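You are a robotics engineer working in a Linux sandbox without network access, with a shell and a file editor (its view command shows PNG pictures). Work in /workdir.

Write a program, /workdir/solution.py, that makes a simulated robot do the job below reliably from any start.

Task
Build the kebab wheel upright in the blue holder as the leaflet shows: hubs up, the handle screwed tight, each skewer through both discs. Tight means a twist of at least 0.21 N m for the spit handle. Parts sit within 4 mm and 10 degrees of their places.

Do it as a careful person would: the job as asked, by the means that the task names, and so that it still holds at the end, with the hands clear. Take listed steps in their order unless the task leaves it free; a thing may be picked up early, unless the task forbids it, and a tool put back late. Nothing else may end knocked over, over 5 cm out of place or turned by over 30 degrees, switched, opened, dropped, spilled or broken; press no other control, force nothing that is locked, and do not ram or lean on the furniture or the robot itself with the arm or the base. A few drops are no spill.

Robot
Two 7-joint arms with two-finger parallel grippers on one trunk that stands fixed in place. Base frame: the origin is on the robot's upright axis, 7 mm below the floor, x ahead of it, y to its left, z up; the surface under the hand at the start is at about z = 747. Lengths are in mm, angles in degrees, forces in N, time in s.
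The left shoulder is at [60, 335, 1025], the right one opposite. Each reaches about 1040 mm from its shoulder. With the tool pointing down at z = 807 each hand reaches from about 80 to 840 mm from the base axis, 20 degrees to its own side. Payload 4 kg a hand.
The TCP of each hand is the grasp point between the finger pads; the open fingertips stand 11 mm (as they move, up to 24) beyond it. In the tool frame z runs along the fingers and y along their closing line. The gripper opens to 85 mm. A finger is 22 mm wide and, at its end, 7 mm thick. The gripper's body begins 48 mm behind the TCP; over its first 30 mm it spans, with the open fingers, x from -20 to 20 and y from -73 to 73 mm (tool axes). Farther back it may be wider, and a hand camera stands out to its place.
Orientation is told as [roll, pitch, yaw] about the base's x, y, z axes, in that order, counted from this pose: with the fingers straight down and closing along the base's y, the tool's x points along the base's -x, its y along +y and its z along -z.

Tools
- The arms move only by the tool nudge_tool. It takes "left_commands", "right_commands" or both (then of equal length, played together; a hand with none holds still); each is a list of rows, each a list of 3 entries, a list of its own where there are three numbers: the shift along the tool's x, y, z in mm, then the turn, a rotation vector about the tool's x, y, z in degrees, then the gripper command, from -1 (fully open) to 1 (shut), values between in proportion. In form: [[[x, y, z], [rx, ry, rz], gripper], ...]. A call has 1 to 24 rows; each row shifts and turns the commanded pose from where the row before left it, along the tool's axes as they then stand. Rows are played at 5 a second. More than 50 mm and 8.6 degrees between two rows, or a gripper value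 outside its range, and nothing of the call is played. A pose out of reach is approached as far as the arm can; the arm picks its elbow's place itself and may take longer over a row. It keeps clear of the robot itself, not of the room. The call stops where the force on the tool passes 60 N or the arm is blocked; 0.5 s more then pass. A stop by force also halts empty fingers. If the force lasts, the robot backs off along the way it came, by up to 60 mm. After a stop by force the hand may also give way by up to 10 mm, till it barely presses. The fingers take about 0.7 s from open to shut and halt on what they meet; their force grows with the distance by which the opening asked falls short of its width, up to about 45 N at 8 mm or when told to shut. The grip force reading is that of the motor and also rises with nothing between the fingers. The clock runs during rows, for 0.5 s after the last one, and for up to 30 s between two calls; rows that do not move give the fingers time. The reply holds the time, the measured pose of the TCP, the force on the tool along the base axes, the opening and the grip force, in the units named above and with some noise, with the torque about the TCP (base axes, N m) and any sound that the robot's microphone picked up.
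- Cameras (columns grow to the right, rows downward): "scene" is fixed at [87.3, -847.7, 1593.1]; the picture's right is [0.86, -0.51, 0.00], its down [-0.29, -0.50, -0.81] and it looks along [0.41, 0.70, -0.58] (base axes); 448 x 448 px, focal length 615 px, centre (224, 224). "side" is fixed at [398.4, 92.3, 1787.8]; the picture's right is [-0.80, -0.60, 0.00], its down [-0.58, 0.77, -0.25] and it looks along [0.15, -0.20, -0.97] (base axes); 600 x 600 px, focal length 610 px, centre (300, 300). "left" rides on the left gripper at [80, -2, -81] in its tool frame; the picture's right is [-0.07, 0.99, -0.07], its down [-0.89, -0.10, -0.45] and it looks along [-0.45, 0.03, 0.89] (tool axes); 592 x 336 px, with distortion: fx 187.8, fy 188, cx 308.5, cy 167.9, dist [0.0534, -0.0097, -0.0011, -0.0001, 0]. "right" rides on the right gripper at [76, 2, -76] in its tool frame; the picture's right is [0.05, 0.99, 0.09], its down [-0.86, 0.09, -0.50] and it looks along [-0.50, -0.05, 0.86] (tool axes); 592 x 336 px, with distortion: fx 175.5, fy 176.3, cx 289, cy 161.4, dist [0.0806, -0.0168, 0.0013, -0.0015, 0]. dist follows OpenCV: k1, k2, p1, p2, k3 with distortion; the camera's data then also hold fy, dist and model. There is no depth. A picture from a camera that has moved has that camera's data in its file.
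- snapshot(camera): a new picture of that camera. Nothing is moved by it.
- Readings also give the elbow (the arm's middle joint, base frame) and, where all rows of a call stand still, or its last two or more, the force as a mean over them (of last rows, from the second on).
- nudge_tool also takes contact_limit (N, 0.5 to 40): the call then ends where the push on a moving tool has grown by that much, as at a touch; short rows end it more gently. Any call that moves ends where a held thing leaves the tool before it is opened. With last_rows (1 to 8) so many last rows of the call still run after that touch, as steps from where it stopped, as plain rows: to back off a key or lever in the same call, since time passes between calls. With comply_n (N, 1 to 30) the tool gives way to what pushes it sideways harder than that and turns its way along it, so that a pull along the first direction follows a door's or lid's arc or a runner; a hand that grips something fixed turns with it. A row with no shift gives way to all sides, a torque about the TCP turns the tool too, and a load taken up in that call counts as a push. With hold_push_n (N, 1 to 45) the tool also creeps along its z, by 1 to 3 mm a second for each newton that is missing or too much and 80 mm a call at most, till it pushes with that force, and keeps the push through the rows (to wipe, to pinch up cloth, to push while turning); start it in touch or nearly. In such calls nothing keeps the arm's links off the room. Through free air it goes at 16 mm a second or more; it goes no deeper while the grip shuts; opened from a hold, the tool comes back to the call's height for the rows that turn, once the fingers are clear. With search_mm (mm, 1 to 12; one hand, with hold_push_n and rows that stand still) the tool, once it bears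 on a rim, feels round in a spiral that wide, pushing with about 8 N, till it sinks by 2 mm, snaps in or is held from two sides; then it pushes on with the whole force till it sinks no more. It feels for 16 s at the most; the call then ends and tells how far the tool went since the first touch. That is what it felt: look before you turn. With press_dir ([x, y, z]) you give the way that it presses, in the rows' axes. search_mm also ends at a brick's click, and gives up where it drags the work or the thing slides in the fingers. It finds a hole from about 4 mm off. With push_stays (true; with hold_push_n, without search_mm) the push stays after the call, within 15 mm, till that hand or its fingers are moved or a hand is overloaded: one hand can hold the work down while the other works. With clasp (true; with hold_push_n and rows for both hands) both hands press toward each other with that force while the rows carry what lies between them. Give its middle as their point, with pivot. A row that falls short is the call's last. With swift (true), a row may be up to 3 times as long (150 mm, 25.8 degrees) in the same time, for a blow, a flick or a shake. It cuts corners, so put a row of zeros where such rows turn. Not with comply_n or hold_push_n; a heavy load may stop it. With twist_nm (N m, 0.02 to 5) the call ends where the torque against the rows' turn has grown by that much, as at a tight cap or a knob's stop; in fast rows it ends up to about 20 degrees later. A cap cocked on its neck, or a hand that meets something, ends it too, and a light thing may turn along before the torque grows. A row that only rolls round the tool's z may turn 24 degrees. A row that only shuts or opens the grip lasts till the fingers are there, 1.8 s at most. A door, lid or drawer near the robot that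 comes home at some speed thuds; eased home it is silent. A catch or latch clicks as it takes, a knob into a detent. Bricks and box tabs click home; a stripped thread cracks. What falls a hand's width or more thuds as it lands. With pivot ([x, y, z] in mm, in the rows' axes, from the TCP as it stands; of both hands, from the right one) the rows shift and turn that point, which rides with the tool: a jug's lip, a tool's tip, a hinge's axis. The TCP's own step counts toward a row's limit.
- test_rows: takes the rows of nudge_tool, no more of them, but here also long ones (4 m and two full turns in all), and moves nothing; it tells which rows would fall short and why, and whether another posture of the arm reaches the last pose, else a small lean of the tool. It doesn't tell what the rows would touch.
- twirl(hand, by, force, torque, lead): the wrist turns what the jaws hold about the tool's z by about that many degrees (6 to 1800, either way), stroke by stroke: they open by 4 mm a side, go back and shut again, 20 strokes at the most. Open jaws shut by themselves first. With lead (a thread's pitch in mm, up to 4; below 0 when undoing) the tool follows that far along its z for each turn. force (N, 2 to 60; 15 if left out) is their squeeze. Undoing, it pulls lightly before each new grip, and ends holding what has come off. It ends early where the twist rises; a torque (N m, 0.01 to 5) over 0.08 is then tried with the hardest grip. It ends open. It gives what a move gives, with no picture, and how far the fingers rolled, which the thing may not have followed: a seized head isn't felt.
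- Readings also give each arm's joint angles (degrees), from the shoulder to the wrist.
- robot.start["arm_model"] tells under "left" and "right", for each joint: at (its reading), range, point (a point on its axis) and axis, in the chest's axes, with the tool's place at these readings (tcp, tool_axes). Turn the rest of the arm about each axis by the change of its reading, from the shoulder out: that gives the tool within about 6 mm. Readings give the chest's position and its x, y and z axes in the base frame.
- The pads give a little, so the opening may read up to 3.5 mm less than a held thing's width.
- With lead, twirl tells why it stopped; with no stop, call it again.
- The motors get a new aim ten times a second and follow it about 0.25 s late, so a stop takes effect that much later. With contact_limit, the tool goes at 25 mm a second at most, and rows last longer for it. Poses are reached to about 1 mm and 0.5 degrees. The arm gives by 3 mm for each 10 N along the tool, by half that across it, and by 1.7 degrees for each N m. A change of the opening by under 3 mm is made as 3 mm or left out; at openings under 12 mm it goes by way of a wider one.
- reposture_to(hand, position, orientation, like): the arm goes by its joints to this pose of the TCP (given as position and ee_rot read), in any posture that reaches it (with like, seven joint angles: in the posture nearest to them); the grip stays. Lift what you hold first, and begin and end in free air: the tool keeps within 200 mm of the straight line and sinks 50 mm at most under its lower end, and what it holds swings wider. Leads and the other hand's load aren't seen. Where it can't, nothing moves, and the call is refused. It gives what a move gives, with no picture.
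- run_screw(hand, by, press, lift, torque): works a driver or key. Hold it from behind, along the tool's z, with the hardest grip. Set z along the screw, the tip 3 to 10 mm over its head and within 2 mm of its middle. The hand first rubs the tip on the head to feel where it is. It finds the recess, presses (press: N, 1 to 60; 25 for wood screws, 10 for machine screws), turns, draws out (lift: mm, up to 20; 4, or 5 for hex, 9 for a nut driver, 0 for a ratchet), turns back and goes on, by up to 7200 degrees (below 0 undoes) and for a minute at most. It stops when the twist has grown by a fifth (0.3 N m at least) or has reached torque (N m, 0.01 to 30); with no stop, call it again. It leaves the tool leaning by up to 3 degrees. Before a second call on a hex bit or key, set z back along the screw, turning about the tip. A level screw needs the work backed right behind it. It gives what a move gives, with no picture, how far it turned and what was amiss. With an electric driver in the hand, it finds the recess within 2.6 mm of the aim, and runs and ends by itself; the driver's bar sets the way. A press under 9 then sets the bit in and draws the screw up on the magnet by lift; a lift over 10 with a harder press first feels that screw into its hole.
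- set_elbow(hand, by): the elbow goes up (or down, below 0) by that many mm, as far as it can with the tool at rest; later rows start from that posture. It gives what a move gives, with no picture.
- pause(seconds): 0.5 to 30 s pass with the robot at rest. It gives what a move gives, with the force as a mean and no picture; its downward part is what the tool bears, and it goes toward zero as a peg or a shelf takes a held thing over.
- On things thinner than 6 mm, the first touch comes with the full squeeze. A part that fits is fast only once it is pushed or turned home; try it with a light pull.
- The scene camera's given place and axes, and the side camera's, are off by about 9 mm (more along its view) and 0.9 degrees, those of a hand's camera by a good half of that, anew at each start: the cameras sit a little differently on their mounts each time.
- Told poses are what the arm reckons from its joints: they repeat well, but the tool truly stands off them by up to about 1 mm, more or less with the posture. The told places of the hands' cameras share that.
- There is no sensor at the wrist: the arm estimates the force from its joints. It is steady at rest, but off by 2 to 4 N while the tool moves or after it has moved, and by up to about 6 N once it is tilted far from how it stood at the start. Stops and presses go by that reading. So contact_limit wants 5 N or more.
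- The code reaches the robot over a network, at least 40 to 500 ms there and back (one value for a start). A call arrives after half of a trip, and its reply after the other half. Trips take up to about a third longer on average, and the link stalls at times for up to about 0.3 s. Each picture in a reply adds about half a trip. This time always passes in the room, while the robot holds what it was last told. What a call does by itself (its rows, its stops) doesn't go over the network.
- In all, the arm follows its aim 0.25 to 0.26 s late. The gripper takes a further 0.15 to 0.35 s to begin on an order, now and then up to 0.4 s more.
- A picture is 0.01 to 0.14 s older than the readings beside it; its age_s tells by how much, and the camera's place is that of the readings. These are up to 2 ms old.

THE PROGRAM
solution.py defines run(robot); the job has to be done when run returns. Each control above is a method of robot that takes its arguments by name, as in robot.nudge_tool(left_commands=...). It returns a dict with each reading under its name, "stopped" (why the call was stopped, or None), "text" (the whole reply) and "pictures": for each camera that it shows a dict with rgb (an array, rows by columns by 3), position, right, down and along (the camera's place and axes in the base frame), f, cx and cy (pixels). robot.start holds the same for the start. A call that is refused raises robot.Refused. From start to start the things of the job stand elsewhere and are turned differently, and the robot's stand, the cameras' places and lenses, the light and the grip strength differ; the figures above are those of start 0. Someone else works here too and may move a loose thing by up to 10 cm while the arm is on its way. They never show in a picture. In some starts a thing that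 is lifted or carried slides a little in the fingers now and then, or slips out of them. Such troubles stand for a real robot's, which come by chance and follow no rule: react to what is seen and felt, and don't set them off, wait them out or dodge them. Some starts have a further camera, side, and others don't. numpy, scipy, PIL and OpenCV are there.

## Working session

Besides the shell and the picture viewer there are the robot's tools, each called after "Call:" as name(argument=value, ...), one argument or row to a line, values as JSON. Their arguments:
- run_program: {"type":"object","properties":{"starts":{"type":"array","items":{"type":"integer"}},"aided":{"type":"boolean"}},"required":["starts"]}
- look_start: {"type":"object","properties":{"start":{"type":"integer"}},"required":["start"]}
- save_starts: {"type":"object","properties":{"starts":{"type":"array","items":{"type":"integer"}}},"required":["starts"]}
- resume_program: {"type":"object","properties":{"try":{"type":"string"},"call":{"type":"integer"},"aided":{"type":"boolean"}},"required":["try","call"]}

Start 0 reads:
t: 0.0
left_position: [433.5, 154.9, 1077.5]
left_ee_rot: [-0.1, -0.1, 0.1]
left_ft_force: [0.0, 0.0, 0.0]
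left_wrist_torque: [0.0, 0.0, 0.0]
left_gripper_width: 85.2
left_grip_force: 0.1
left_joint angles: [0.7, 16.8, -33.1, 83.7, 9.1, 82.1, 145.9]
left_elbow: [178.9, 335.0, 1428.9]
right_position: [422.4, -181.2, 1115.0]
right_ee_rot: [0.0, 0.0, 0.0]
right_ft_force: [0.0, 0.0, 0.0]
right_wrist_torque: [0.0, 0.0, 0.0]
right_gripper_width: 85.2
right_grip_force: 0.0
right_joint angles: [-4.3, 13.4, -34.7, 81.0, 7.6, 87.9, 150.1]
right_elbow: [152.8, -343.9, 1434.9]
chest position: [0.1, -0.1, 1024.7]
chest axes: [[1.0, 0.0, 0.0], [0.0, 1.0, 0.0], [0.0, 0.0, 1.0]]
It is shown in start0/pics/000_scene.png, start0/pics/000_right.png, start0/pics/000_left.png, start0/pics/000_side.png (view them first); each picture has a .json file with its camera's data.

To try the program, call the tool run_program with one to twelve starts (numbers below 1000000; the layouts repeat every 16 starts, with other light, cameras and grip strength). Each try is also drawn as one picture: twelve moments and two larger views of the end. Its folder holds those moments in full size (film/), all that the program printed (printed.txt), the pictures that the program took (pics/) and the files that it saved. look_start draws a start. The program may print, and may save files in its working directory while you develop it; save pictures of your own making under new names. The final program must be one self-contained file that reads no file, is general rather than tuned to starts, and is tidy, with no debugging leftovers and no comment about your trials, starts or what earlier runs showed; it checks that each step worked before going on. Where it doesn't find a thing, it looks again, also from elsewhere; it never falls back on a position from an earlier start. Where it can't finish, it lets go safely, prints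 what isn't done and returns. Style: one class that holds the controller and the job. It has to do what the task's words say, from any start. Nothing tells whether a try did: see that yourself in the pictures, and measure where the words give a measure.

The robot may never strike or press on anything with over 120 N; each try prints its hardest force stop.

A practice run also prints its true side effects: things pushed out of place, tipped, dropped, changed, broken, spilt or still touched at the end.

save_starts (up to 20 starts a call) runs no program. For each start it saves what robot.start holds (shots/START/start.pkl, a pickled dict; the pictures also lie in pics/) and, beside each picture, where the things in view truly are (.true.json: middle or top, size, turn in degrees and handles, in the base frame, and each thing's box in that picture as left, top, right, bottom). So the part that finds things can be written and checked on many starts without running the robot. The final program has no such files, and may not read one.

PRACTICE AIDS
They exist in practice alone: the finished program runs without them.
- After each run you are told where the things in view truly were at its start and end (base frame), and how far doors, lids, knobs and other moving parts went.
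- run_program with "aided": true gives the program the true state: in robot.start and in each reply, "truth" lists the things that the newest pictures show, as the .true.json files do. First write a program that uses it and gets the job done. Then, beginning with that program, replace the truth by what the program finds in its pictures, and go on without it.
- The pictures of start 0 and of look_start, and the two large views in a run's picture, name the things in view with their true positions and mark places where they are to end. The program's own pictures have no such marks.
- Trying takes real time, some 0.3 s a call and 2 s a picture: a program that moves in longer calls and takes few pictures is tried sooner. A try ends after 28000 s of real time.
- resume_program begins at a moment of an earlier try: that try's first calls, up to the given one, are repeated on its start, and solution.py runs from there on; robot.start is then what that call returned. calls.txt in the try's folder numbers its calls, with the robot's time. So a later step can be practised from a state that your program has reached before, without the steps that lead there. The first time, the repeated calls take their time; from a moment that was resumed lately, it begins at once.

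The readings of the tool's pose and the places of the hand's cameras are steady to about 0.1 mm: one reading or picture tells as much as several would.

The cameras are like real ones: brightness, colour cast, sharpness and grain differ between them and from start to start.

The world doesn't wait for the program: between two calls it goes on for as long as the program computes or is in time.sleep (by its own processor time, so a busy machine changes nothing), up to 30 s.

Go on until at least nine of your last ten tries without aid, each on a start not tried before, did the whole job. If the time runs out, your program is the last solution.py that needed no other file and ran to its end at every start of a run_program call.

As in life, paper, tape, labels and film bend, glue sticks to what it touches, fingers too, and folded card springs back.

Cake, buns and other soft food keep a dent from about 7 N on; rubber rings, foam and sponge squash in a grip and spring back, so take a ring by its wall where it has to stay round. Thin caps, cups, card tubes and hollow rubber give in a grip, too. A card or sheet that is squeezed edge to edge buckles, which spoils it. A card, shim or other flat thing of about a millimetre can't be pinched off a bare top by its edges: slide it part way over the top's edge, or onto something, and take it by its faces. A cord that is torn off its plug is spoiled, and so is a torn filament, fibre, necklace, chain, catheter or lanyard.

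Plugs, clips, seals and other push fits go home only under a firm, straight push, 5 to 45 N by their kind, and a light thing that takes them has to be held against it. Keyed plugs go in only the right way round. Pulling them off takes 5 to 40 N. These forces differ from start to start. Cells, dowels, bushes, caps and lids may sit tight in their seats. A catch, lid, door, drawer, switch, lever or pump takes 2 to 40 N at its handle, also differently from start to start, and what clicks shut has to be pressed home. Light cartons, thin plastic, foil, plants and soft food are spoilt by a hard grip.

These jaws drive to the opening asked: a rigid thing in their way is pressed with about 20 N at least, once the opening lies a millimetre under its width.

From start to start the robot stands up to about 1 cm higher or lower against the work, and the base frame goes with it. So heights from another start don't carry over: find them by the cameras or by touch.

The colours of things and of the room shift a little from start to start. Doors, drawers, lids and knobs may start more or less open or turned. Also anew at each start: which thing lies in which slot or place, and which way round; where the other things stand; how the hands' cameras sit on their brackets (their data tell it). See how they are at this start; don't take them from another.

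```bash
cd /workdir; ls -laR . | head -50; cat start0/pics/*.json; nproc; free -g; python3 -c "import cv2, scipy, numpy; print(cv2.__version__, scipy.__version__, numpy.__version__)"; python3 --version
```

```text
.:
total 16
drwxr-xr-x  4 agent agent 4096 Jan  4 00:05 .
drwxr-xr-x 22 root  root  4096 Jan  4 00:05 ..
drwxr-xr-x  2 agent agent 4096 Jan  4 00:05 pics
drwxr-xr-x  3 agent agent 4096 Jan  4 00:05 start0

./pics:
total 8
drwxr-xr-x 2 agent agent 4096 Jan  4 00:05 .
drwxr-xr-x 4 agent agent 4096 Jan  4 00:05 ..

./start0:
total 12
drwxr-xr-x 3 agent agent 4096 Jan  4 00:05 .
drwxr-xr-x 4 agent agent 4096 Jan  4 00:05 ..
drwxr-xr-x 2 agent agent 4096 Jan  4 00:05 pics

./start0/pics:
total 1388
drwxr-xr-x 2 agent agent   4096 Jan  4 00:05 .
drwxr-xr-x 3 agent agent   4096 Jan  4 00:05 ..
-rw-r--r-- 1 agent agent    275 Jan  1  1970 000_left.json
-rw-r--r-- 1 agent agent 298020 Jan  1  1970 000_left.png
-rw-r--r-- 1 agent agent    278 Jan  1  1970 000_right.json
-rw-r--r-- 1 agent agent 246637 Jan  1  1970 000_right.png
-rw-r--r-- 1 agent agent    193 Jan  1  1970 000_scene.json
-rw-r--r-- 1 agent agent 312004 Jan  1  1970 000_scene.png
-rw-r--r-- 1 agent agent    195 Jan  1  1970 000_side.json
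-rw-r--r-- 1 agent agent 530108 Jan  1  1970 000_side.png
{"position": [354.0, 152.8, 1158.4], "right": [0.0712, 0.9949, 0.0711], "down": [0.8885, -0.0956, 0.449], "along": [0.4535, 0.0312, -0.8908], "f": 187.8, "cx": 308.5, "cy": 167.9, "fy": 188.0, "dist": [0.0534, -0.0097, -0.0011, -0.0001, 0], "model": "radial", "age_s": 0.021}{"position": [345.3, -180.1, 1190.7], "right": [-0.0555, 0.9949, -0.0847], "down": [0.8616, 0.0906, 0.4995], "along": [0.5046, -0.0453, -0.8622], "f": 175.5, "cx": 289.0, "cy": 161.4, "fy": 176.3, "dist": [0.0806, -0.0168, 0.0013, -0.0015, 0], "model": "radial", "age_s": 0.033}{"position": [87.3, -847.7, 1593.1], "right": [0.8631, -0.5051, 0.0], "down": [-0.2939, -0.5023, -0.8132], "along": [0.4107, 0.7019, -0.582], "f": 615.4, "cx": 224.0, "cy": 224.0, "age_s": 0.1}{"position": [398.4, 92.3, 1787.8], "right": [-0.7989, -0.6014, 0.0], "down": [-0.583, 0.7744, -0.2459], "along": [0.1479, -0.1964, -0.9693], "f": 610.1, "cx": 300.0, "cy": 300.0, "age_s": 0.125}2
               total        used        free      shared  buff/cache   available
Mem:               3           0           3           0           0           3
Swap:              0           0           0
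4.12.0 1.16.1 2.3.5
Python 3.13.15
```

View /workdir/start0/pics/000_scene.png

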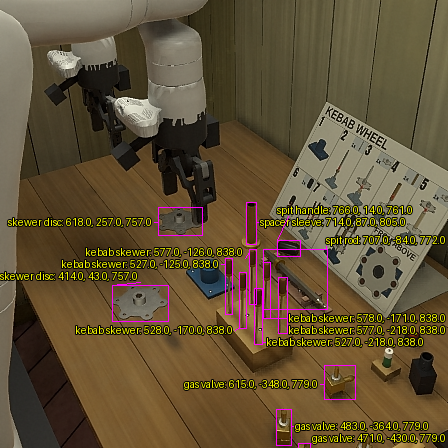

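View /workdir/start0/pics/000_side.png

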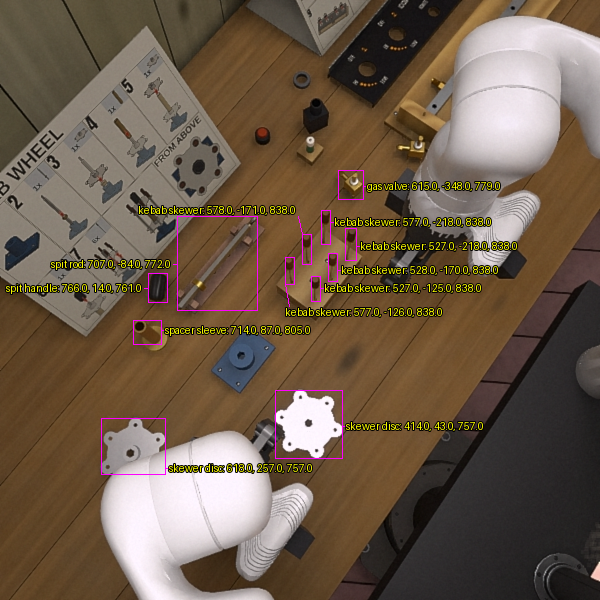

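View /workdir/start0/pics/000_left.png

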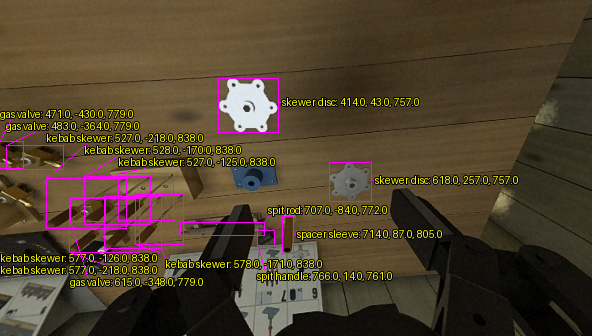

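View /workdir/start0/pics/000_right.png

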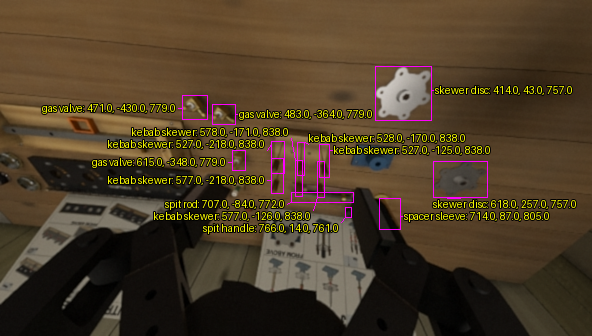

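Call:
save_starts(
  starts=[0,1,2,3,4,5,6,7,8,9,10,11,12,13,14,15,16,17,18,19],
)

```text
shots/0: start.pkl, pics/000_scene.true.json, pics/000_right.true.json, pics/000_left.true.json, pics/000_side.true.json
shots/1: start.pkl, pics/000_scene.true.json, pics/000_right.true.json, pics/000_left.true.json, pics/000_side.true.json
shots/2: start.pkl, pics/000_scene.true.json, pics/000_right.true.json, pics/000_left.true.json, pics/000_side.true.json
shots/3: start.pkl, pics/000_scene.true.json, pics/000_right.true.json, pics/000_left.true.json, pics/000_side.true.json
shots/4: start.pkl, pics/000_scene.true.json, pics/000_right.true.json, pics/000_left.true.json, pics/000_side.true.json
shots/5: start.pkl, pics/000_scene.true.json, pics/000_right.true.json, pics/000_left.true.json, pics/000_side.true.json
shots/6: start.pkl, pics/000_scene.true.json, pics/000_right.true.json, pics/000_left.true.json, pics/000_side.true.json
shots/7: start.pkl, pics/000_scene.true.json, pics/000_right.true.json, pics/000_left.true.json, pics/000_side.true.json
shots/8: start.pkl, pics/000_scene.true.json, pics/000_right.true.json, pics/000_left.true.json, pics/000_side.true.json
shots/9: start.pkl, pics/000_scene.true.json, pics/000_right.true.json, pics/000_left.true.json, pics/000_side.true.json
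shots/10: start.pkl, pics/000_scene.true.json, pics/000_right.true.json, pics/000_left.true.json, pics/000_side.true.json
shots/11: start.pkl, pics/000_scene.true.json, pics/000_right.true.json, pics/000_left.true.json, pics/000_side.true.json
shots/12: start.pkl, pics/000_scene.true.json, pics/000_right.true.json, pics/000_left.true.json, pics/000_side.true.json
shots/13: start.pkl, pics/000_scene.true.json, pics/000_right.true.json, pics/000_left.true.json, pics/000_side.true.json
shots/14: start.pkl, pics/000_scene.true.json, pics/000_right.true.json, pics/000_left.true.json, pics/000_side.true.json
shots/15: start.pkl, pics/000_scene.true.json, pics/000_right.true.json, pics/000_left.true.json, pics/000_side.true.json
shots/16: start.pkl, pics/000_scene.true.json, pics/000_right.true.json, pics/000_left.true.json, pics/000_side.true.json
shots/17: start.pkl, pics/000_scene.true.json, pics/000_right.true.json, pics/000_left.true.json, pics/000_side.true.json
shots/18: start.pkl, pics/000_scene.true.json, pics/000_right.true.json, pics/000_left.true.json, pics/000_side.true.json
shots/19: start.pkl, pics/000_scene.true.json, pics/000_right.true.json, pics/000_left.true.json, pics/000_side.true.json
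```

```bash
cd /workdir; ls shots/0 shots/0/pics; cat shots/0/pics/000_side.true.json; echo; python3 -c "
import pickle
s=pickle.load(open('shots/0/start.pkl','rb'))
for k,v in s.items():
    if k=='pictures':
        for c,p in v.items():
            print(c,{a:(b if a!='rgb' else b.shape) for a,b in p.items()})
    else: print(k,v)
"
```

```text
shots/0:
pics
start.pkl

shots/0/pics:
000_left.json
000_left.png
000_left.true.json
000_right.json
000_right.png
000_right.true.json
000_scene.json
000_scene.png
000_scene.true.json
000_side.json
000_side.png
000_side.true.json
{"time_s": 0.0, "things": [{"name": "spit rod", "centre": [707.0, -84.0, 772.0], "size": [26.0, 26.0, 212.0], "yaw": -1.0, "tilt": 90, "foot_top_z": [754.0, 789.0], "box": [177, 216, 257, 310]}, {"name": "skewer disc", "centre": [414.0, 43.0, 757.0], "size": [113.0, 106.0, 19.0], "yaw": 84.0, "tilt": 0, "foot_top_z": [747.0, 766.0], "box": [275, 390, 342, 458]}, {"name": "skewer disc", "centre": [618.0, 257.0, 757.0], "size": [113.0, 106.0, 19.0], "yaw": -114.0, "tilt": 0, "foot_top_z": [747.0, 766.0], "box": [101, 418, 165, 474]}, {"name": "spacer sleeve", "centre": [714.0, 87.0, 805.0], "size": [22.0, 22.0, 100.0], "yaw": -91.0, "tilt": 0, "foot_top_z": [755.0, 855.0], "box": [133, 320, 161, 344]}, {"name": "kebab skewer", "centre": [527.0, -125.0, 838.0], "size": [13.0, 13.0, 170.0], "yaw": -91.0, "tilt": 1, "foot_top_z": [753.0, 923.0], "box": [311, 276, 320, 301]}, {"name": "kebab skewer", "centre": [577.0, -126.0, 838.0], "size": [13.0, 13.0, 170.0], "yaw": -91.0, "tilt": 1, "foot_top_z": [753.0, 923.0], "box": [285, 257, 294, 284]}, {"name": "kebab skewer", "centre": [528.0, -170.0, 838.0], "size": [13.0, 13.0, 170.0], "yaw": -91.0, "tilt": 1, "foot_top_z": [753.0, 923.0], "box": [328, 253, 337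, 281]}, {"name": "kebab skewer", "centre": [578.0, -171.0, 838.0], "size": [13.0, 13.0, 170.0], "yaw": -91.0, "tilt": 1, "foot_top_z": [753.0, 923.0], "box": [302, 234, 311, 264]}, {"name": "kebab skewer", "centre": [527.0, -218.0, 838.0], "size": [13.0, 13.0, 170.0], "yaw": -91.0, "tilt": 1, "foot_top_z": [753.0, 923.0], "box": [345, 228, 356, 260]}, {"name": "kebab skewer", "centre": [577.0, -218.0, 838.0], "size": [13.0, 13.0, 170.0], "yaw": -91.0, "tilt": 1, "foot_top_z": [753.0, 923.0], "box": [321, 210, 330, 244]}, {"name": "spit handle", "centre": [766.0, 14.0, 761.0], "size": [28.0, 28.0, 45.0], "yaw": -58.0, "tilt": 90, "foot_top_z": [747.0, 775.0], "box": [148, 273, 167, 302]}, {"name": "gas valve", "centre": [483.0, -364.0, 779.0], "size": [22.0, 51.0, 64.0], "yaw": -38.0, "tilt": 0, "foot_top_z": [747.0, 811.0]}, {"name": "gas valve", "centre": [615.0, -348.0, 779.0], "size": [22.0, 51.0, 64.0], "yaw": -100.0, "tilt": 0, "foot_top_z": [747.0, 811.0], "box": [338, 170, 363, 199]}, {"name": "gas valve", "centre": [471.0, -430.0, 779.0], "size": [22.0, 51.0, 64.0], "yaw": -58.0, "tilt": 0, "foot_top_z": [747.0, 811.0]}]}
stopped None
text t: 0.0
left_position: [433.5, 154.9, 1077.5]
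left_ee_rot: [-0.1, -0.1, 0.1]
left_ft_force: [0.0, 0.0, 0.0]
left_wrist_torque: [0.0, 0.0, 0.0]
left_gripper_width: 85.2
left_grip_force: 0.1
left_joint angles: [0.7, 16.8, -33.1, 83.7, 9.1, 82.1, 145.9]
left_elbow: [178.9, 335.0, 1428.9]
right_position: [422.4, -181.2, 1115.0]
right_ee_rot: [0.0, 0.0, 0.0]
right_ft_force: [0.0, 0.0, 0.0]
right_wrist_torque: [0.0, 0.0, 0.0]
right_gripper_width: 85.2
right_grip_force: 0.0
right_joint angles: [-4.3, 13.4, -34.7, 81.0, 7.6, 87.9, 150.1]
right_elbow: [152.8, -343.9, 1434.9]
chest position: [0.1, -0.1, 1024.7]
chest axes: [[1.0, 0.0, 0.0], [0.0, 1.0, 0.0], [0.0, 0.0, 1.0]]
t 0.0
left_position [433.5, 154.9, 1077.5]
left_ee_rot [-0.1, -0.1, 0.1]
left_ft_force [0.0, 0.0, 0.0]
left_wrist_torque [0.0, 0.0, 0.0]
left_gripper_width 85.2
left_grip_force 0.1
left_joint angles [0.7, 16.8, -33.1, 83.7, 9.1, 82.1, 145.9]
left_elbow [178.9, 335.0, 1428.9]
right_position [422.4, -181.2, 1115.0]
right_ee_rot [0.0, 0.0, 0.0]
right_ft_force [0.0, 0.0, 0.0]
right_wrist_torque [0.0, 0.0, 0.0]
right_gripper_width 85.2
right_grip_force 0.0
right_joint angles [-4.3, 13.4, -34.7, 81.0, 7.6, 87.9, 150.1]
right_elbow [152.8, -343.9, 1434.9]
chest position [0.1, -0.1, 1024.7]
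chest axes [[1.0, 0.0, 0.0], [0.0, 1.0, 0.0], [0.0, 0.0, 1.0]]
scene {'position': array([  87.3, -847.7, 1593.1]), 'right': array([ 0.8631, -0.5051,  0.    ]), 'down': array([-0.2939, -0.5023, -0.8132]), 'along': array([ 0.4107,  0.7019, -0.582 ]), 'f': 615.4, 'cx': 224.0, 'cy': 224.0, 'age_s': 0.1, 'rgb': (448, 448, 3)}
right {'position': array([ 345.3, -180.1, 1190.7]), 'right': array([-0.0555,  0.9949, -0.0847]), 'down': array([0.8616, 0.0906, 0.4995]), 'along': array([ 0.5046, -0.0453, -0.8622]), 'f': 175.5, 'cx': 289.0, 'cy': 161.4, 'fy': 176.3, 'dist': array([ 0.0806, -0.0168,  0.0013, -0.0015,  0.    ]), 'model': 'radial', 'age_s': 0.033, 'rgb': (336, 592, 3)}
left {'position': array([ 354. ,  152.8, 1158.4]), 'right': array([0.0712, 0.9949, 0.0711]), 'down': array([ 0.8885, -0.0956,  0.449 ]), 'along': array([ 0.4535,  0.0312, -0.8908]), 'f': 187.8, 'cx': 308.5, 'cy': 167.9, 'fy': 188.0, 'dist': array([ 0.0534, -0.0097, -0.0011, -0.0001,  0.    ]), 'model': 'radial', 'age_s': 0.021, 'rgb': (336, 592, 3)}
side {'position': array([ 398.4,   92.3, 1787.8]), 'right': array([-0.7989, -0.6014,  0.    ]), 'down': array([-0.583 ,  0.7744, -0.2459]), 'along': array([ 0.1479, -0.1964, -0.9693]), 'f': 610.1, 'cx': 300.0, 'cy': 300.0, 'age_s': 0.125, 'rgb': (600, 600, 3)}
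arm_model {'left': {'at': [0.74, 16.82, -33.11, 83.7, 9.14, 82.09, 145.94], 'range': [[-175.0, 175.0], [-126.0, 126.0], [-175.0, 175.0], [2.0, 145.0], [-175.0, 175.0], [-117.0, 117.0], [-175.0, 175.0]], 'point': [[60.0, 330.0, -128.4], [60.1, 335.4, 0.0], [121.0, 341.0, 201.4], [178.5, 334.9, 403.8], [346.4, 214.2, 376.5], [433.3, 155.4, 362.1], [433.4, 155.0, 194.6]], 'axis': [[0.0, 0.0, -1.0], [0.0129, 0.9999, 0.0], [0.2894, -0.0037, 0.9572], [0.5337, 0.8308, -0.1581], [0.8216, -0.5536, -0.1359], [0.5587, 0.8294, -0.0007], [0.0011, -0.0016, -1.0]], 'slides': [False, False, False, False, False, False, False], 'tcp': [433.5, 154.8, 52.6], 'tool_axes': [[-1.0, -0.0016, -0.0011], [-0.0016, 1.0, -0.0016], [0.0011, -0.0016, -1.0]]}, 'right': {'at': [-4.34, 13.42, -34.71, 80.97, 7.6, 87.93, 150.12], 'range': [[-175.0, 175.0], [-126.0, 126.0], [-175.0, 175.0], [2.0, 145.0], [-175.0, 175.0], [-117.0, 117.0], [-175.0, 175.0]], 'point': [[60.0, -330.0, -128.4], [59.6, -335.4, 0.0], [107.8, -345.4, 204.6], [153.4, -343.6, 410.1], [330.8, -234.3, 403.5], [422.5, -181.3, 399.7], [422.4, -181.1, 232.3]], 'axis': [[0.0, 0.0, 1.0], [0.0757, 0.9971, 0.0], [-0.2314, 0.0176, -0.9727], [-0.4901, 0.8616, 0.1321], [-0.8663, -0.4983, 0.0357], [-0.4986, 0.8668, 0.0], [-0.0003, -0.0002, 1.0]], 'slides': [False, False, False, False, False, False, False], 'tcp': [422.5, -181.1, 90.2], 'tool_axes': [[-1.0, -0.0005, -0.0003], [-0.0005, 1.0, 0.0002], [0.0003, 0.0002, -1.0]]}}
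```

```bash
cd /workdir; mkdir -p dev view; cat > dev/summ.py <<'E'
import pickle, json, glob
for i in range(20):
    s=pickle.load(open(f'shots/{i}/start.pkl','rb'))
    th={}
    for f in glob.glob(f'shots/{i}/pics/*.true.json'):
        for t in json.load(open(f))['things']:
            th[(t['name'],tuple(t['centre']))]=t
    print('==',i,list(s['pictures']), s['left_position'], s['right_position'], s['left_ee_rot'], s['right_ee_rot'])
    for c,p in s['pictures'].items():
        print('   cam',c,p['position'],p['along'],p['f'],p['rgb'].shape)
    for k,t in sorted(th.items()):
        print('  ',t['name'],t['centre'],t['size'],t['yaw'],t['tilt'],t['foot_top_z'], {a:b for a,b in t.items() if a not in('name','centre','size','yaw','tilt','foot_top_z','box')})
E
python3 dev/summ.py | cut -c1-170 | head -230
```

```text
== 0 ['scene', 'right', 'left', 'side'] [433.5, 154.9, 1077.5] [422.4, -181.2, 1115.0] [-0.1, -0.1, 0.1] [0.0, 0.0, 0.0]
   cam scene [  87.3 -847.7 1593.1] [ 0.4107  0.7019 -0.582 ] 615.4 (448, 448, 3)
   cam right [ 345.3 -180.1 1190.7] [ 0.5046 -0.0453 -0.8622] 175.5 (336, 592, 3)
   cam left [ 354.   152.8 1158.4] [ 0.4535  0.0312 -0.8908] 187.8 (336, 592, 3)
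   cam side [ 398.4   92.3 1787.8] [ 0.1479 -0.1964 -0.9693] 610.1 (600, 600, 3)
   gas valve [471.0, -430.0, 779.0] [22.0, 51.0, 64.0] -58.0 0 [747.0, 811.0] {}
   gas valve [483.0, -364.0, 779.0] [22.0, 51.0, 64.0] -38.0 0 [747.0, 811.0] {}
   gas valve [615.0, -348.0, 779.0] [22.0, 51.0, 64.0] -100.0 0 [747.0, 811.0] {}
   kebab skewer [527.0, -218.0, 838.0] [13.0, 13.0, 170.0] -91.0 1 [753.0, 923.0] {}
   kebab skewer [527.0, -125.0, 838.0] [13.0, 13.0, 170.0] -91.0 1 [753.0, 923.0] {}
   kebab skewer [528.0, -170.0, 838.0] [13.0, 13.0, 170.0] -91.0 1 [753.0, 923.0] {}
   kebab skewer [577.0, -218.0, 838.0] [13.0, 13.0, 170.0] -91.0 1 [753.0, 923.0] {}
   kebab skewer [577.0, -126.0, 838.0] [13.0, 13.0, 170.0] -91.0 1 [753.0, 923.0] {}
   kebab skewer [578.0, -171.0, 838.0] [13.0, 13.0, 170.0] -91.0 1 [753.0, 923.0] {}
   skewer disc [414.0, 43.0, 757.0] [113.0, 106.0, 19.0] 84.0 0 [747.0, 766.0] {}
   skewer disc [618.0, 257.0, 757.0] [113.0, 106.0, 19.0] -114.0 0 [747.0, 766.0] {}
   spacer sleeve [714.0, 87.0, 805.0] [22.0, 22.0, 100.0] -91.0 0 [755.0, 855.0] {}
   spit handle [766.0, 14.0, 761.0] [28.0, 28.0, 45.0] -58.0 90 [747.0, 775.0] {}
   spit rod [707.0, -84.0, 772.0] [26.0, 26.0, 212.0] -1.0 90 [754.0, 789.0] {}
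== 1 ['scene', 'right', 'left', 'side'] [479.8, 255.7, 1067.9] [431.3, -157.3, 1139.9] [0.0, 0.0, 0.1] [-0.1, 0.0, 0.2]
   cam scene [ 787.8  497.3 1605.4] [-0.3194 -0.5041 -0.8024] 440.4 (448, 448, 3)
   cam right [ 352.1 -160.3 1220.3] [ 0.403   0.0562 -0.9134] 194.2 (336, 592, 3)
   cam left [ 402.4  251.9 1144.4] [ 0.3643 -0.0698 -0.9287] 162.9 (336, 592, 3)
   cam side [ 375.    61.7 1761.1] [ 0.1619 -0.0489 -0.9856] 660.4 (600, 600, 3)
   gas valve [505.0, -399.0, 773.0] [22.0, 51.0, 64.0] -127.0 0 [741.0, 805.0] {}
   gas valve [510.0, -259.0, 773.0] [22.0, 51.0, 64.0] -88.0 0 [741.0, 805.0] {}
   gas valve [531.0, -322.0, 773.0] [22.0, 51.0, 64.0] -121.0 0 [741.0, 805.0] {}
   kebab skewer [497.0, -89.0, 832.0] [13.0, 13.0, 170.0] -90.0 1 [747.0, 917.0] {}
   kebab skewer [497.0, -44.0, 832.0] [13.0, 13.0, 170.0] -90.0 1 [747.0, 917.0] {}
   kebab skewer [498.0, -136.0, 832.0] [13.0, 13.0, 170.0] -90.0 1 [747.0, 917.0] {}
   kebab skewer [547.0, -89.0, 832.0] [13.0, 13.0, 170.0] -90.0 1 [747.0, 917.0] {}
   kebab skewer [547.0, -44.0, 832.0] [13.0, 13.0, 170.0] -90.0 1 [747.0, 917.0] {}
   kebab skewer [548.0, -136.0, 832.0] [13.0, 13.0, 170.0] -90.0 1 [747.0, 917.0] {}
   skewer disc [424.0, 251.0, 750.0] [113.0, 106.0, 19.0] -144.0 0 [741.0, 760.0] {}
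   skewer disc [571.0, 256.0, 750.0] [113.0, 106.0, 19.0] 65.0 0 [741.0, 760.0] {}
   spacer sleeve [680.0, 171.0, 799.0] [22.0, 22.0, 100.0] -90.0 0 [749.0, 849.0] {}
   spit handle [465.0, 126.0, 755.0] [28.0, 28.0, 45.0] 73.0 90 [741.0, 769.0] {}
   spit rod [676.0, 0.0, 765.0] [26.0, 26.0, 212.0] 0.0 90 [748.0, 783.0] {}
== 2 ['scene', 'right', 'left', 'side'] [431.1, 160.4, 1075.5] [408.5, -210.5, 1092.5] [0.0, 0.0, 0.0] [0.0, -0.1, 0.2]
   cam scene [ 358.1  583.8 1561. ] [ 0.2481 -0.6434 -0.7242] 446.5 (448, 448, 3)
   cam right [ 322.1 -208.  1172. ] [ 0.5002 -0.0613 -0.8637] 190.5 (336, 592, 3)
   cam left [ 356.6  154.  1151.6] [ 0.4189 -0.0441 -0.907 ] 200.8 (336, 592, 3)
   cam side [ 382.6   15.7 1784.3] [ 0.3234 -0.0357 -0.9456] 672.9 (600, 600, 3)
   gas valve [626.0, -394.0, 775.0] [22.0, 51.0, 64.0] -65.0 0 [743.0, 807.0] {}
   kebab skewer [628.0, -258.0, 834.0] [13.0, 13.0, 170.0] -93.0 1 [749.0, 920.0] {}
   kebab skewer [631.0, -211.0, 834.0] [13.0, 13.0, 170.0] -93.0 1 [749.0, 920.0] {}
   kebab skewer [633.0, -166.0, 834.0] [13.0, 13.0, 170.0] -93.0 1 [749.0, 920.0] {}
   kebab skewer [678.0, -261.0, 834.0] [13.0, 13.0, 170.0] -94.0 1 [749.0, 920.0] {}
   kebab skewer [680.0, -214.0, 834.0] [13.0, 13.0, 170.0] -93.0 1 [749.0, 920.0] {}
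   kebab skewer [683.0, -169.0, 834.0] [13.0, 13.0, 170.0] -93.0 1 [749.0, 920.0] {}
   skewer disc [554.0, 80.0, 753.0] [113.0, 106.0, 19.0] -164.0 0 [743.0, 762.0] {}
   skewer disc [687.0, 265.0, 753.0] [113.0, 106.0, 19.0] -51.0 0 [743.0, 762.0] {}
   spacer sleeve [830.0, 36.0, 801.0] [22.0, 22.0, 100.0] -94.0 0 [751.0, 851.0] {}
   spit handle [586.0, -105.0, 757.0] [28.0, 28.0, 45.0] 166.0 90 [743.0, 771.0] {}
   spit rod [814.0, -134.0, 768.0] [26.0, 26.0, 212.0] -4.0 90 [750.0, 786.0] {}
== 3 ['scene', 'right', 'left', 'side'] [447.1, 108.2, 1045.9] [481.6, -252.1, 1049.9] [0.0, 0.0, 0.1] [0.0, 0.0, 0.0]
   cam scene [ 123.5 -925.7 1572.4] [ 0.3517  0.7412 -0.5718] 615.4 (448, 448, 3)
   cam right [ 403.  -257.8 1126.8] [ 4.076e-01  7.000e-04 -9.132e-01] 199.7 (336, 592, 3)
   cam left [ 366.8  112.2 1120.6] [ 0.4933  0.0112 -0.8698] 187.1 (336, 592, 3)
   cam side [  38.1   10.5 2027. ] [ 0.374  -0.0253 -0.9271] 824.2 (600, 600, 3)
   gas valve [462.0, -356.0, 768.0] [22.0, 51.0, 64.0] -125.0 0 [736.0, 800.0] {}
   gas valve [490.0, -477.0, 768.0] [22.0, 51.0, 64.0] -45.0 0 [736.0, 800.0] {}
   gas valve [599.0, -450.0, 768.0] [22.0, 51.0, 64.0] -92.0 0 [736.0, 800.0] {}
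   gas valve [641.0, -359.0, 768.0] [22.0, 51.0, 64.0] -115.0 0 [736.0, 800.0] {}
   igniter cell [711.0, -352.0, 765.0] [14.0, 14.0, 50.0] -90.0 0 [740.0, 790.0] {}
   kebab skewer [527.0, -166.0, 827.0] [13.0, 13.0, 170.0] -90.0 1 [742.0, 912.0] {}
   kebab skewer [527.0, -121.0, 827.0] [13.0, 13.0, 170.0] -90.0 1 [742.0, 912.0] {}
   kebab skewer [528.0, -213.0, 827.0] [13.0, 13.0, 170.0] -90.0 1 [742.0, 912.0] {}
   kebab skewer [577.0, -166.0, 827.0] [13.0, 13.0, 170.0] -90.0 1 [742.0, 912.0] {}
   kebab skewer [577.0, -121.0, 827.0] [13.0, 13.0, 170.0] -90.0 1 [742.0, 912.0] {}
   kebab skewer [578.0, -213.0, 827.0] [13.0, 13.0, 170.0] -90.0 1 [742.0, 912.0] {}
   skewer disc [337.0, 136.0, 745.0] [113.0, 106.0, 19.0] 156.0 0 [736.0, 755.0] {}
   skewer disc [698.0, 233.0, 745.0] [113.0, 106.0, 19.0] -97.0 0 [736.0, 755.0] {}
   spacer sleeve [711.0, 93.0, 794.0] [22.0, 22.0, 100.0] -90.0 0 [744.0, 844.0] {}
   spit handle [647.0, -280.0, 750.0] [28.0, 28.0, 45.0] 75.0 90 [736.0, 764.0] {}
   spit rod [706.0, -78.0, 760.0] [26.0, 26.0, 212.0] 0.0 90 [742.0, 778.0] {}
== 4 ['scene', 'right', 'left', 'side'] [437.2, 142.2, 1087.4] [397.9, -230.6, 1112.0] [-0.1, 0.1, -0.1] [0.0, 0.0, 0.0]
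   cam scene [ 213.1 -634.1 1388.3] [ 0.4142  0.7008 -0.5808] 511.3 (448, 448, 3)
   cam right [ 320.2 -233.  1187. ] [ 0.4687  0.0044 -0.8834] 150.6 (336, 592, 3)
   cam left [ 359.5  136.6 1162.8] [ 0.4039 -0.0123 -0.9147] 208.5 (336, 592, 3)
   cam side [ 245.1   13.9 1732.4] [ 0.2881 -0.1521 -0.9454] 701.4 (600, 600, 3)
   gas valve [466.0, -442.0, 775.0] [22.0, 51.0, 64.0] -104.0 0 [743.0, 807.0] {}
   gas valve [580.0, -400.0, 775.0] [22.0, 51.0, 64.0] -93.0 0 [743.0, 807.0] {}
   kebab skewer [514.0, -266.0, 834.0] [13.0, 13.0, 170.0] -91.0 1 [749.0, 919.0] {}
   kebab skewer [515.0, -219.0, 834.0] [13.0, 13.0, 170.0] -91.0 1 [749.0, 919.0] {}
   kebab skewer [515.0, -174.0, 834.0] [13.0, 13.0, 170.0] -91.0 1 [749.0, 919.0] {}
   kebab skewer [564.0, -267.0, 834.0] [13.0, 13.0, 170.0] -91.0 1 [749.0, 919.0] {}
   kebab skewer [565.0, -220.0, 834.0] [13.0, 13.0, 170.0] -91.0 1 [749.0, 919.0] {}
   kebab skewer [565.0, -175.0, 834.0] [13.0, 13.0, 170.0] -91.0 1 [749.0, 919.0] {}
   skewer disc [382.0, 42.0, 753.0] [113.0, 106.0, 19.0] -160.0 0 [743.0, 762.0] {}
   skewer disc [604.0, 189.0, 753.0] [113.0, 106.0, 19.0] 32.0 0 [743.0, 762.0] {}
   spacer sleeve [704.0, 36.0, 801.0] [22.0, 22.0, 100.0] -91.0 0 [751.0, 851.0] {}
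   spit handle [557.0, 69.0, 757.0] [28.0, 28.0, 45.0] -71.0 90 [743.0, 771.0] {}
   spit rod [695.0, -135.0, 768.0] [26.0, 26.0, 212.0] -1.0 90 [750.0, 785.0] {}
== 5 ['scene', 'right', 'left', 'side'] [421.5, 183.6, 1093.6] [475.1, -264.8, 1076.3] [0.0, -0.1, 0.0] [0.0, -0.1, -0.1]
   cam scene [ 515.5  544.9 1554.2] [ 0.1999 -0.6158 -0.7621] 489.2 (448, 448, 3)
   cam right [ 399.5 -259.3 1150.7] [ 0.373  -0.0514 -0.9264] 229.2 (336, 592, 3)
   cam left [ 340.4  178.7 1171.5] [ 0.4943 -0.0706 -0.8664] 171.3 (336, 592, 3)
   cam side [ 280.9  -15.3 1686.6] [ 0.3709  0.0112 -0.9286] 778.0 (600, 600, 3)
   gas valve [514.0, -330.0, 770.0] [22.0, 51.0, 64.0] -111.0 0 [738.0, 802.0] {}
   gas valve [535.0, -461.0, 770.0] [22.0, 51.0, 64.0] -103.0 0 [738.0, 802.0] {}
   gas valve [644.0, -309.0, 770.0] [22.0, 51.0, 64.0] -121.0 0 [738.0, 802.0] {}
   gas valve [646.0, -423.0, 770.0] [22.0, 51.0, 64.0] -71.0 0 [738.0, 802.0] {}
   igniter cell [756.0, -334.0, 767.0] [14.0, 14.0, 50.0] -93.0 0 [742.0, 792.0] {}
   kebab skewer [579.0, -186.0, 829.0] [13.0, 13.0, 170.0] -93.0 1 [744.0, 914.0] {}
   kebab skewer [581.0, -139.0, 829.0] [13.0, 13.0, 170.0] -93.0 1 [744.0, 914.0] {}
   kebab skewer [583.0, -94.0, 829.0] [13.0, 13.0, 170.0] -93.0 1 [744.0, 914.0] {}
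   kebab skewer [629.0, -188.0, 829.0] [13.0, 13.0, 170.0] -93.0 1 [744.0, 914.0] {}
   kebab skewer [631.0, -141.0, 829.0] [13.0, 13.0, 170.0] -93.0 1 [744.0, 914.0] {}
   kebab skewer [633.0, -96.0, 829.0] [13.0, 13.0, 170.0] -93.0 1 [744.0, 914.0] {}
   skewer disc [494.0, 138.0, 747.0] [113.0, 106.0, 19.0] 164.0 0 [738.0, 757.0] {}
   skewer disc [783.0, 244.0, 747.0] [113.0, 106.0, 19.0] 168.0 0 [738.0, 757.0] {}
   spacer sleeve [777.0, 111.0, 796.0] [22.0, 22.0, 100.0] -93.0 0 [746.0, 846.0] {}
   spit handle [670.0, -23.0, 752.0] [28.0, 28.0, 45.0] 157.0 90 [738.0, 766.0] {}
   spit rod [764.0, -60.0, 762.0] [26.0, 26.0, 212.0] -3.0 90 [745.0, 780.0] {}
== 6 ['scene', 'right', 'left', 'side'] [459.5, 9.6, 1152.0] [476.3, -407.4, 1073.2] [0.0, 0.0, 0.0] [0.0, 0.0, -0.1]
   cam scene [ 364.4  535.3 1451.9] [ 0.1903 -0.6917 -0.6967] 447.4 (448, 448, 3)
   cam right [ 394.  -413.  1147.7] [ 0.4042  0.0238 -0.9144] 205.6 (336, 592, 3)
   cam left [ 383.1   16.  1230.7] [ 0.3782  0.0012 -0.9257] 185.6 (336, 592, 3)
   cam side [ 196.8 -157.8 2082.9] [ 0.3036  0.1061 -0.9469] 824.2 (600, 600, 3)
   gas valve [457.0, -472.0, 778.0] [22.0, 51.0, 64.0] -113.0 0 [746.0, 810.0] {}
   gas valve [543.0, -541.0, 778.0] [22.0, 51.0, 64.0] -100.0 0 [746.0, 810.0] {}
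   gas valve [582.0, -459.0, 778.0] [22.0, 51.0, 64.0] -85.0 0 [746.0, 810.0] {}
   gas valve [589.0, -589.0, 778.0] [22.0, 51.0, 64.0] -93.0 0 [746.0, 810.0] {}
   igniter cell [678.0, -475.0, 776.0] [14.0, 14.0, 50.0] -94.0 0 [750.0, 801.0] {}
   kebab skewer [504.0, -324.0, 837.0] [13.0, 13.0, 170.0] -94.0 1 [752.0, 923.0] {}
   kebab skewer [508.0, -277.0, 837.0] [13.0, 13.0, 170.0] -94.0 1 [752.0, 923.0] {}
   kebab skewer [510.0, -232.0, 837.0] [13.0, 13.0, 170.0] -94.0 1 [752.0, 923.0] {}
   kebab skewer [554.0, -328.0, 837.0] [13.0, 13.0, 170.0] -94.0 1 [752.0, 923.0] {}
   kebab skewer [557.0, -281.0, 837.0] [13.0, 13.0, 170.0] -94.0 1 [752.0, 923.0] {}
   kebab skewer [560.0, -236.0, 837.0] [13.0, 13.0, 170.0] -94.0 1 [752.0, 923.0] {}
   skewer disc [436.0, -131.0, 756.0] [113.0, 106.0, 19.0] 75.0 0 [746.0, 765.0] {}
   skewer disc [503.0, 129.0, 756.0] [113.0, 106.0, 19.0] -138.0 0 [746.0, 765.0] {}
   spacer sleeve [709.0, -32.0, 804.0] [22.0, 22.0, 100.0] -94.0 0 [754.0, 854.0] {}
   spit handle [602.0, -161.0, 760.0] [28.0, 28.0, 45.0] -99.0 90 [746.0, 774.0] {}
   spit rod [692.0, -202.0, 771.0] [26.0, 26.0, 212.0] -4.0 90 [753.0, 789.0] {}
== 7 ['scene', 'right', 'left', 'side'] [496.3, 220.7, 1050.6] [422.1, -182.7, 1086.5] [0.0, 0.0, 0.0] [0.0, -0.1, 0.0]
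   cam scene [ 857.7  626.9 1521.2] [-0.2885 -0.6562 -0.6972] 462.0 (448, 448, 3)
   cam right [ 346.  -180.4 1162.6] [ 0.4602  0.0583 -0.8859] 155.0 (336, 592, 3)
   cam left [ 412.   222.5 1130.3] [ 0.432   0.0637 -0.8996] 218.3 (336, 592, 3)
   cam side [ 398.4 -140.5 1752.4] [ 0.1852  0.1643 -0.9689] 566.1 (600, 600, 3)
   gas valve [562.0, -375.0, 775.0] [22.0, 51.0, 64.0] -87.0 0 [743.0, 807.0] {}
   gas valve [605.0, -430.0, 775.0] [22.0, 51.0, 64.0] -132.0 0 [743.0, 807.0] {}
   gas valve [656.0, -295.0, 775.0] [22.0, 51.0, 64.0] -93.0 0 [743.0, 807.0] {}
   kebab skewer [563.0, -94.0, 834.0] [13.0, 13.0, 170.0] -86.0 1 [749.0, 920.0] {}
   kebab skewer [567.0, -139.0, 834.0] [13.0, 13.0, 170.0] -86.0 1 [749.0, 920.0] {}
   kebab skewer [570.0, -186.0, 834.0] [13.0, 13.0, 170.0] -86.0 1 [749.0, 920.0] {}
   kebab skewer [613.0, -90.0, 834.0] [13.0, 13.0, 170.0] -86.0 1 [749.0, 920.0] {}
   kebab skewer [617.0, -135.0, 834.0] [13.0, 13.0, 170.0] -86.0 1 [749.0, 920.0] {}
   kebab skewer [620.0, -182.0, 834.0] [13.0, 13.0, 170.0] -86.0 1 [749.0, 920.0] {}
   skewer disc [501.0, 184.0, 753.0] [113.0, 106.0, 19.0] -124.0 0 [743.0, 762.0] {}
   skewer disc [711.0, 283.0, 753.0] [113.0, 106.0, 19.0] 69.0 0 [743.0, 762.0] {}
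   spacer sleeve [732.0, 132.0, 801.0] [22.0, 22.0, 100.0] -86.0 0 [751.0, 851.0] {}
   spit handle [641.0, 144.0, 757.0] [28.0, 28.0, 45.0] -32.0 90 [743.0, 771.0] {}
   spit rod [739.0, -39.0, 768.0] [26.0, 26.0, 212.0] 4.0 90 [750.0, 786.0] {}
== 8 ['scene', 'right', 'left', 'side'] [425.6, 174.2, 1117.4] [411.5, -204.4, 1082.8] [0.0, 0.1, 0.0] [0.1, 0.0, 0.1]
   cam scene [ 567.7  533.6 1630. ] [-0.1285 -0.5458 -0.828 ] 459.8 (448, 448, 3)
   cam right [ 335.9 -203.  1157.8] [ 0.3649  0.0177 -0.9309] 209.8 (336, 592, 3)
   cam left [ 340.7  177.6 1196.5] [ 0.4457  0.0103 -0.8951] 156.7 (336, 592, 3)
   cam side [ 328.3  -92.3 1755.6] [ 0.1262  0.1941 -0.9728] 594.7 (600, 600, 3)
   gas valve [480.0, -283.0, 779.0] [22.0, 51.0, 64.0] -120.0 0 [747.0, 811.0] {}
   gas valve [482.0, -411.0, 779.0] [22.0, 51.0, 64.0] -96.0 0 [747.0, 811.0] {}
   gas valve [565.0, -326.0, 779.0] [22.0, 51.0, 64.0] -101.0 0 [747.0, 811.0] {}
   gas valve [568.0, -417.0, 779.0] [22.0, 51.0, 64.0] -109.0 0 [747.0, 811.0] {}
   igniter cell [700.0, -297.0, 776.0] [14.0, 14.0, 50.0] -90.0 0 [751.0, 801.0] {}
   kebab skewer [517.0, -157.0, 838.0] [13.0, 13.0, 170.0] -90.0 1 [753.0, 923.0] {}
   kebab skewer [517.0, -65.0, 838.0] [13.0, 13.0, 170.0] -90.0 1 [753.0, 923.0] {}
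   kebab skewer [518.0, -110.0, 838.0] [13.0, 13.0, 170.0] -90.0 1 [753.0, 923.0] {}
   kebab skewer [567.0, -157.0, 838.0] [13.0, 13.0, 170.0] -90.0 1 [753.0, 923.0] {}
   kebab skewer [567.0, -65.0, 838.0] [13.0, 13.0, 170.0] -90.0 1 [753.0, 923.0] {}
   kebab skewer [568.0, -110.0, 838.0] [13.0, 13.0, 170.0] -90.0 1 [753.0, 923.0] {}
   skewer disc [393.0, 64.0, 756.0] [113.0, 106.0, 19.0] 22.0 0 [747.0, 766.0] {}
   skewer disc [471.0, 268.0, 756.0] [113.0, 106.0, 19.0] 179.0 0 [747.0, 766.0] {}
   spacer sleeve [703.0, 148.0, 805.0] [22.0, 22.0, 100.0] -90.0 0 [755.0, 855.0] {}
   spit handle [623.0, 46.0, 761.0] [28.0, 28.0, 45.0] -59.0 90 [747.0, 775.0] {}
   spit rod [697.0, -23.0, 771.0] [26.0, 26.0, 212.0] 0.0 90 [754.0, 789.0] {}
== 9 ['scene', 'right', 'left', 'side'] [448.9, 99.7, 1114.1] [467.1, -278.4, 1060.8] [0.0, 0.0, 0.0] [-0.1, 0.0, 0.2]
   cam scene [ 396.4  716.7 1387.7] [ 0.2108 -0.8153 -0.5393] 482.1 (448, 448, 3)
   cam right [ 384.3 -275.9 1141.8] [ 4.497e-01  7.000e-04 -8.932e-01] 212.0 (336, 592, 3)
   cam left [ 374.9  101.  1189. ] [ 0.4255 -0.0446 -0.9039] 196.3 (336, 592, 3)
   cam side [ 744.1   68.7 1790.6] [-0.227  -0.1343 -0.9646] 549.9 (600, 600, 3)
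   gas valve [478.0, -421.0, 778.0] [22.0, 51.0, 64.0] -140.0 0 [746.0, 810.0] {}
   gas valve [510.0, -487.0, 778.0] [22.0, 51.0, 64.0] -102.0 0 [746.0, 810.0] {}
   gas valve [591.0, -499.0, 778.0] [22.0, 51.0, 64.0] -131.0 0 [746.0, 810.0] {}
   gas valve [643.0, -455.0, 778.0] [22.0, 51.0, 64.0] -88.0 0 [746.0, 810.0] {}
   igniter cell [705.0, -448.0, 775.0] [14.0, 14.0, 50.0] -96.0 0 [750.0, 800.0] {}
   kebab skewer [536.0, -292.0, 837.0] [13.0, 13.0, 170.0] -96.0 1 [752.0, 922.0] {}
   kebab skewer [540.0, -245.0, 837.0] [13.0, 13.0, 170.0] -96.0 1 [752.0, 922.0] {}
   kebab skewer [544.0, -200.0, 837.0] [13.0, 13.0, 170.0] -96.0 1 [752.0, 922.0] {}
   kebab skewer [586.0, -297.0, 837.0] [13.0, 13.0, 170.0] -96.0 1 [752.0, 922.0] {}
   kebab skewer [590.0, -250.0, 837.0] [13.0, 13.0, 170.0] -96.0 1 [752.0, 922.0] {}
   kebab skewer [594.0, -205.0, 837.0] [13.0, 13.0, 170.0] -96.0 1 [752.0, 922.0] {}
   skewer disc [446.0, 104.0, 756.0] [113.0, 106.0, 19.0] 80.0 0 [746.0, 765.0] {}
   skewer disc [786.0, 216.0, 756.0] [113.0, 106.0, 19.0] -134.0 0 [746.0, 765.0] {}
   spacer sleeve [749.0, -5.0, 804.0] [22.0, 22.0, 100.0] -96.0 0 [754.0, 854.0] {}
   spit handle [668.0, -177.0, 760.0] [28.0, 28.0, 45.0] -141.0 90 [746.0, 774.0] {}
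   spit rod [727.0, -175.0, 771.0] [26.0, 26.0, 212.0] -6.0 90 [753.0, 788.0] {}
== 10 ['scene', 'right', 'left', 'side'] [441.8, 129.1, 1059.6] [469.7, -273.8, 1087.9] [-0.1, 0.1, 0.1] [0.0, -0.1, 0.0]
   cam scene [ 711.9  623.7 1525. ] [-0.17   -0.6576 -0.734 ] 447.6 (448, 448, 3)
   cam right [ 384.9 -272.3 1162.3] [ 0.3891  0.0324 -0.9206] 194.0 (336, 592, 3)
   cam left [ 367.2  124.9 1134.7] [ 0.4342 -0.0032 -0.9009] 194.4 (336, 592, 3)
   cam side [ 391.2 -241.3 1712.5] [ 0.197   0.3158 -0.9282] 644.9 (600, 600, 3)
   gas valve [615.0, -390.0, 780.0] [22.0, 51.0, 64.0] -64.0 0 [748.0, 812.0] {}
   gas valve [620.0, -341.0, 780.0] [22.0, 51.0, 64.0] -107.0 0 [748.0, 812.0] {}
   gas valve [686.0, -262.0, 780.0] [22.0, 51.0, 64.0] -130.0 0 [748.0, 812.0] {}
   gas valve [723.0, -395.0, 780.0] [22.0, 51.0, 64.0] -90.0 0 [748.0, 812.0] {}
   kebab skewer [608.0, -56.0, 839.0] [13.0, 13.0, 170.0] -86.0 1 [754.0, 924.0] {}
   kebab skewer [612.0, -101.0, 839.0] [13.0, 13.0, 170.0] -86.0 1 [754.0, 924.0] {}
   kebab skewer [616.0, -148.0, 839.0] [13.0, 13.0, 170.0] -86.0 1 [754.0, 924.0] {}
   kebab skewer [658.0, -52.0, 839.0] [13.0, 13.0, 170.0] -86.0 1 [754.0, 924.0] {}
   kebab skewer [662.0, -97.0, 839.0] [13.0, 13.0, 170.0] -86.0 1 [754.0, 924.0] {}
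   kebab skewer [666.0, -144.0, 839.0] [13.0, 13.0, 170.0] -86.0 1 [754.0, 924.0] {}
   skewer disc [514.0, 96.0, 758.0] [113.0, 106.0, 19.0] 95.0 0 [748.0, 767.0] {}
   skewer disc [647.0, 296.0, 758.0] [113.0, 106.0, 19.0] 127.0 0 [748.0, 767.0] {}
   spacer sleeve [776.0, 172.0, 806.0] [22.0, 22.0, 100.0] -86.0 0 [756.0, 856.0] {}
   spit handle [741.0, -185.0, 762.0] [28.0, 28.0, 45.0] 46.0 90 [748.0, 776.0] {}
   spit rod [784.0, 1.0, 773.0] [26.0, 26.0, 212.0] 4.0 90 [755.0, 790.0] {}
== 11 ['scene', 'right', 'left', 'side'] [488.2, 240.1, 1070.9] [313.2, -569.9, 1072.7] [0.1, -0.2, 0.2] [0.0, 0.0, -0.1]
   cam scene [ 458.9 -889.1 1527.3] [ 0.1388  0.8307 -0.5391] 615.4 (448, 448, 3)
   cam right [ 233.4 -567.7 1153.7] [ 0.4047  0.0408 -0.9135] 174.2 (336, 592, 3)
   cam left [ 409.5  239.8 1149.9] [ 0.448  -0.0023 -0.894 ] 161.7 (336, 592, 3)
   cam side [ 314.2 -132.6 1927.4] [ 0.1928  0.148  -0.97  ] 678.8 (600, 600, 3)
   gas valve [552.0, -363.0, 769.0] [22.0, 51.0, 64.0] -85.0 0 [737.0, 801.0] {}
   kebab skewer [579.0, -83.0, 828.0] [13.0, 13.0, 170.0] -85.0 1 [743.0, 913.0] {}
   kebab skewer [583.0, -128.0, 828.0] [13.0, 13.0, 170.0] -85.0 1 [743.0, 913.0] {}
   kebab skewer [587.0, -175.0, 828.0] [13.0, 13.0, 170.0] -85.0 1 [743.0, 913.0] {}
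   kebab skewer [628.0, -78.0, 828.0] [13.0, 13.0, 170.0] -85.0 1 [743.0, 913.0] {}
   kebab skewer [633.0, -123.0, 828.0] [13.0, 13.0, 170.0] -85.0 1 [743.0, 913.0] {}
   kebab skewer [637.0, -170.0, 828.0] [13.0, 13.0, 170.0] -85.0 1 [743.0, 913.0] {}
   skewer disc [521.0, 178.0, 746.0] [113.0, 106.0, 19.0] -21.0 0 [737.0, 756.0] {}
```

```bash
cd /workdir; cat > dev/mont.py <<'E'
import pickle, numpy as np, cv2
from PIL import Image
for cam,sz in (('scene',448),('side',448)):
    for part in range(2):
        ims=[]
        for i in range(part*8,part*8+8):
            s=pickle.load(open(f'shots/{i}/start.pkl','rb'))
            im=s['pictures'][cam]['rgb'] if cam in s['pictures'] else np.zeros((sz,sz,3),np.uint8)
            im=cv2.resize(im,(sz,sz)).copy()
            cv2.putText(im,str(i),(5,25),0,0.8,(255,255,0),2)
            ims.append(im)
        Image.fromarray(np.vstack([np.hstack(ims[:4]),np.hstack(ims[4:])])).save(f'view/m_{cam}{part}.png')
s=pickle.load(open(f'shots/0/start.pkl','rb'))
Image.fromarray(cv2.resize(s['pictures']['side']['rgb'][0:400,0:400],None,fx=3.5,fy=3.5,interpolation=cv2.INTER_CUBIC)).save('view/side0.png')
E
python3 dev/mont.py
```

```text
(no output)
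```

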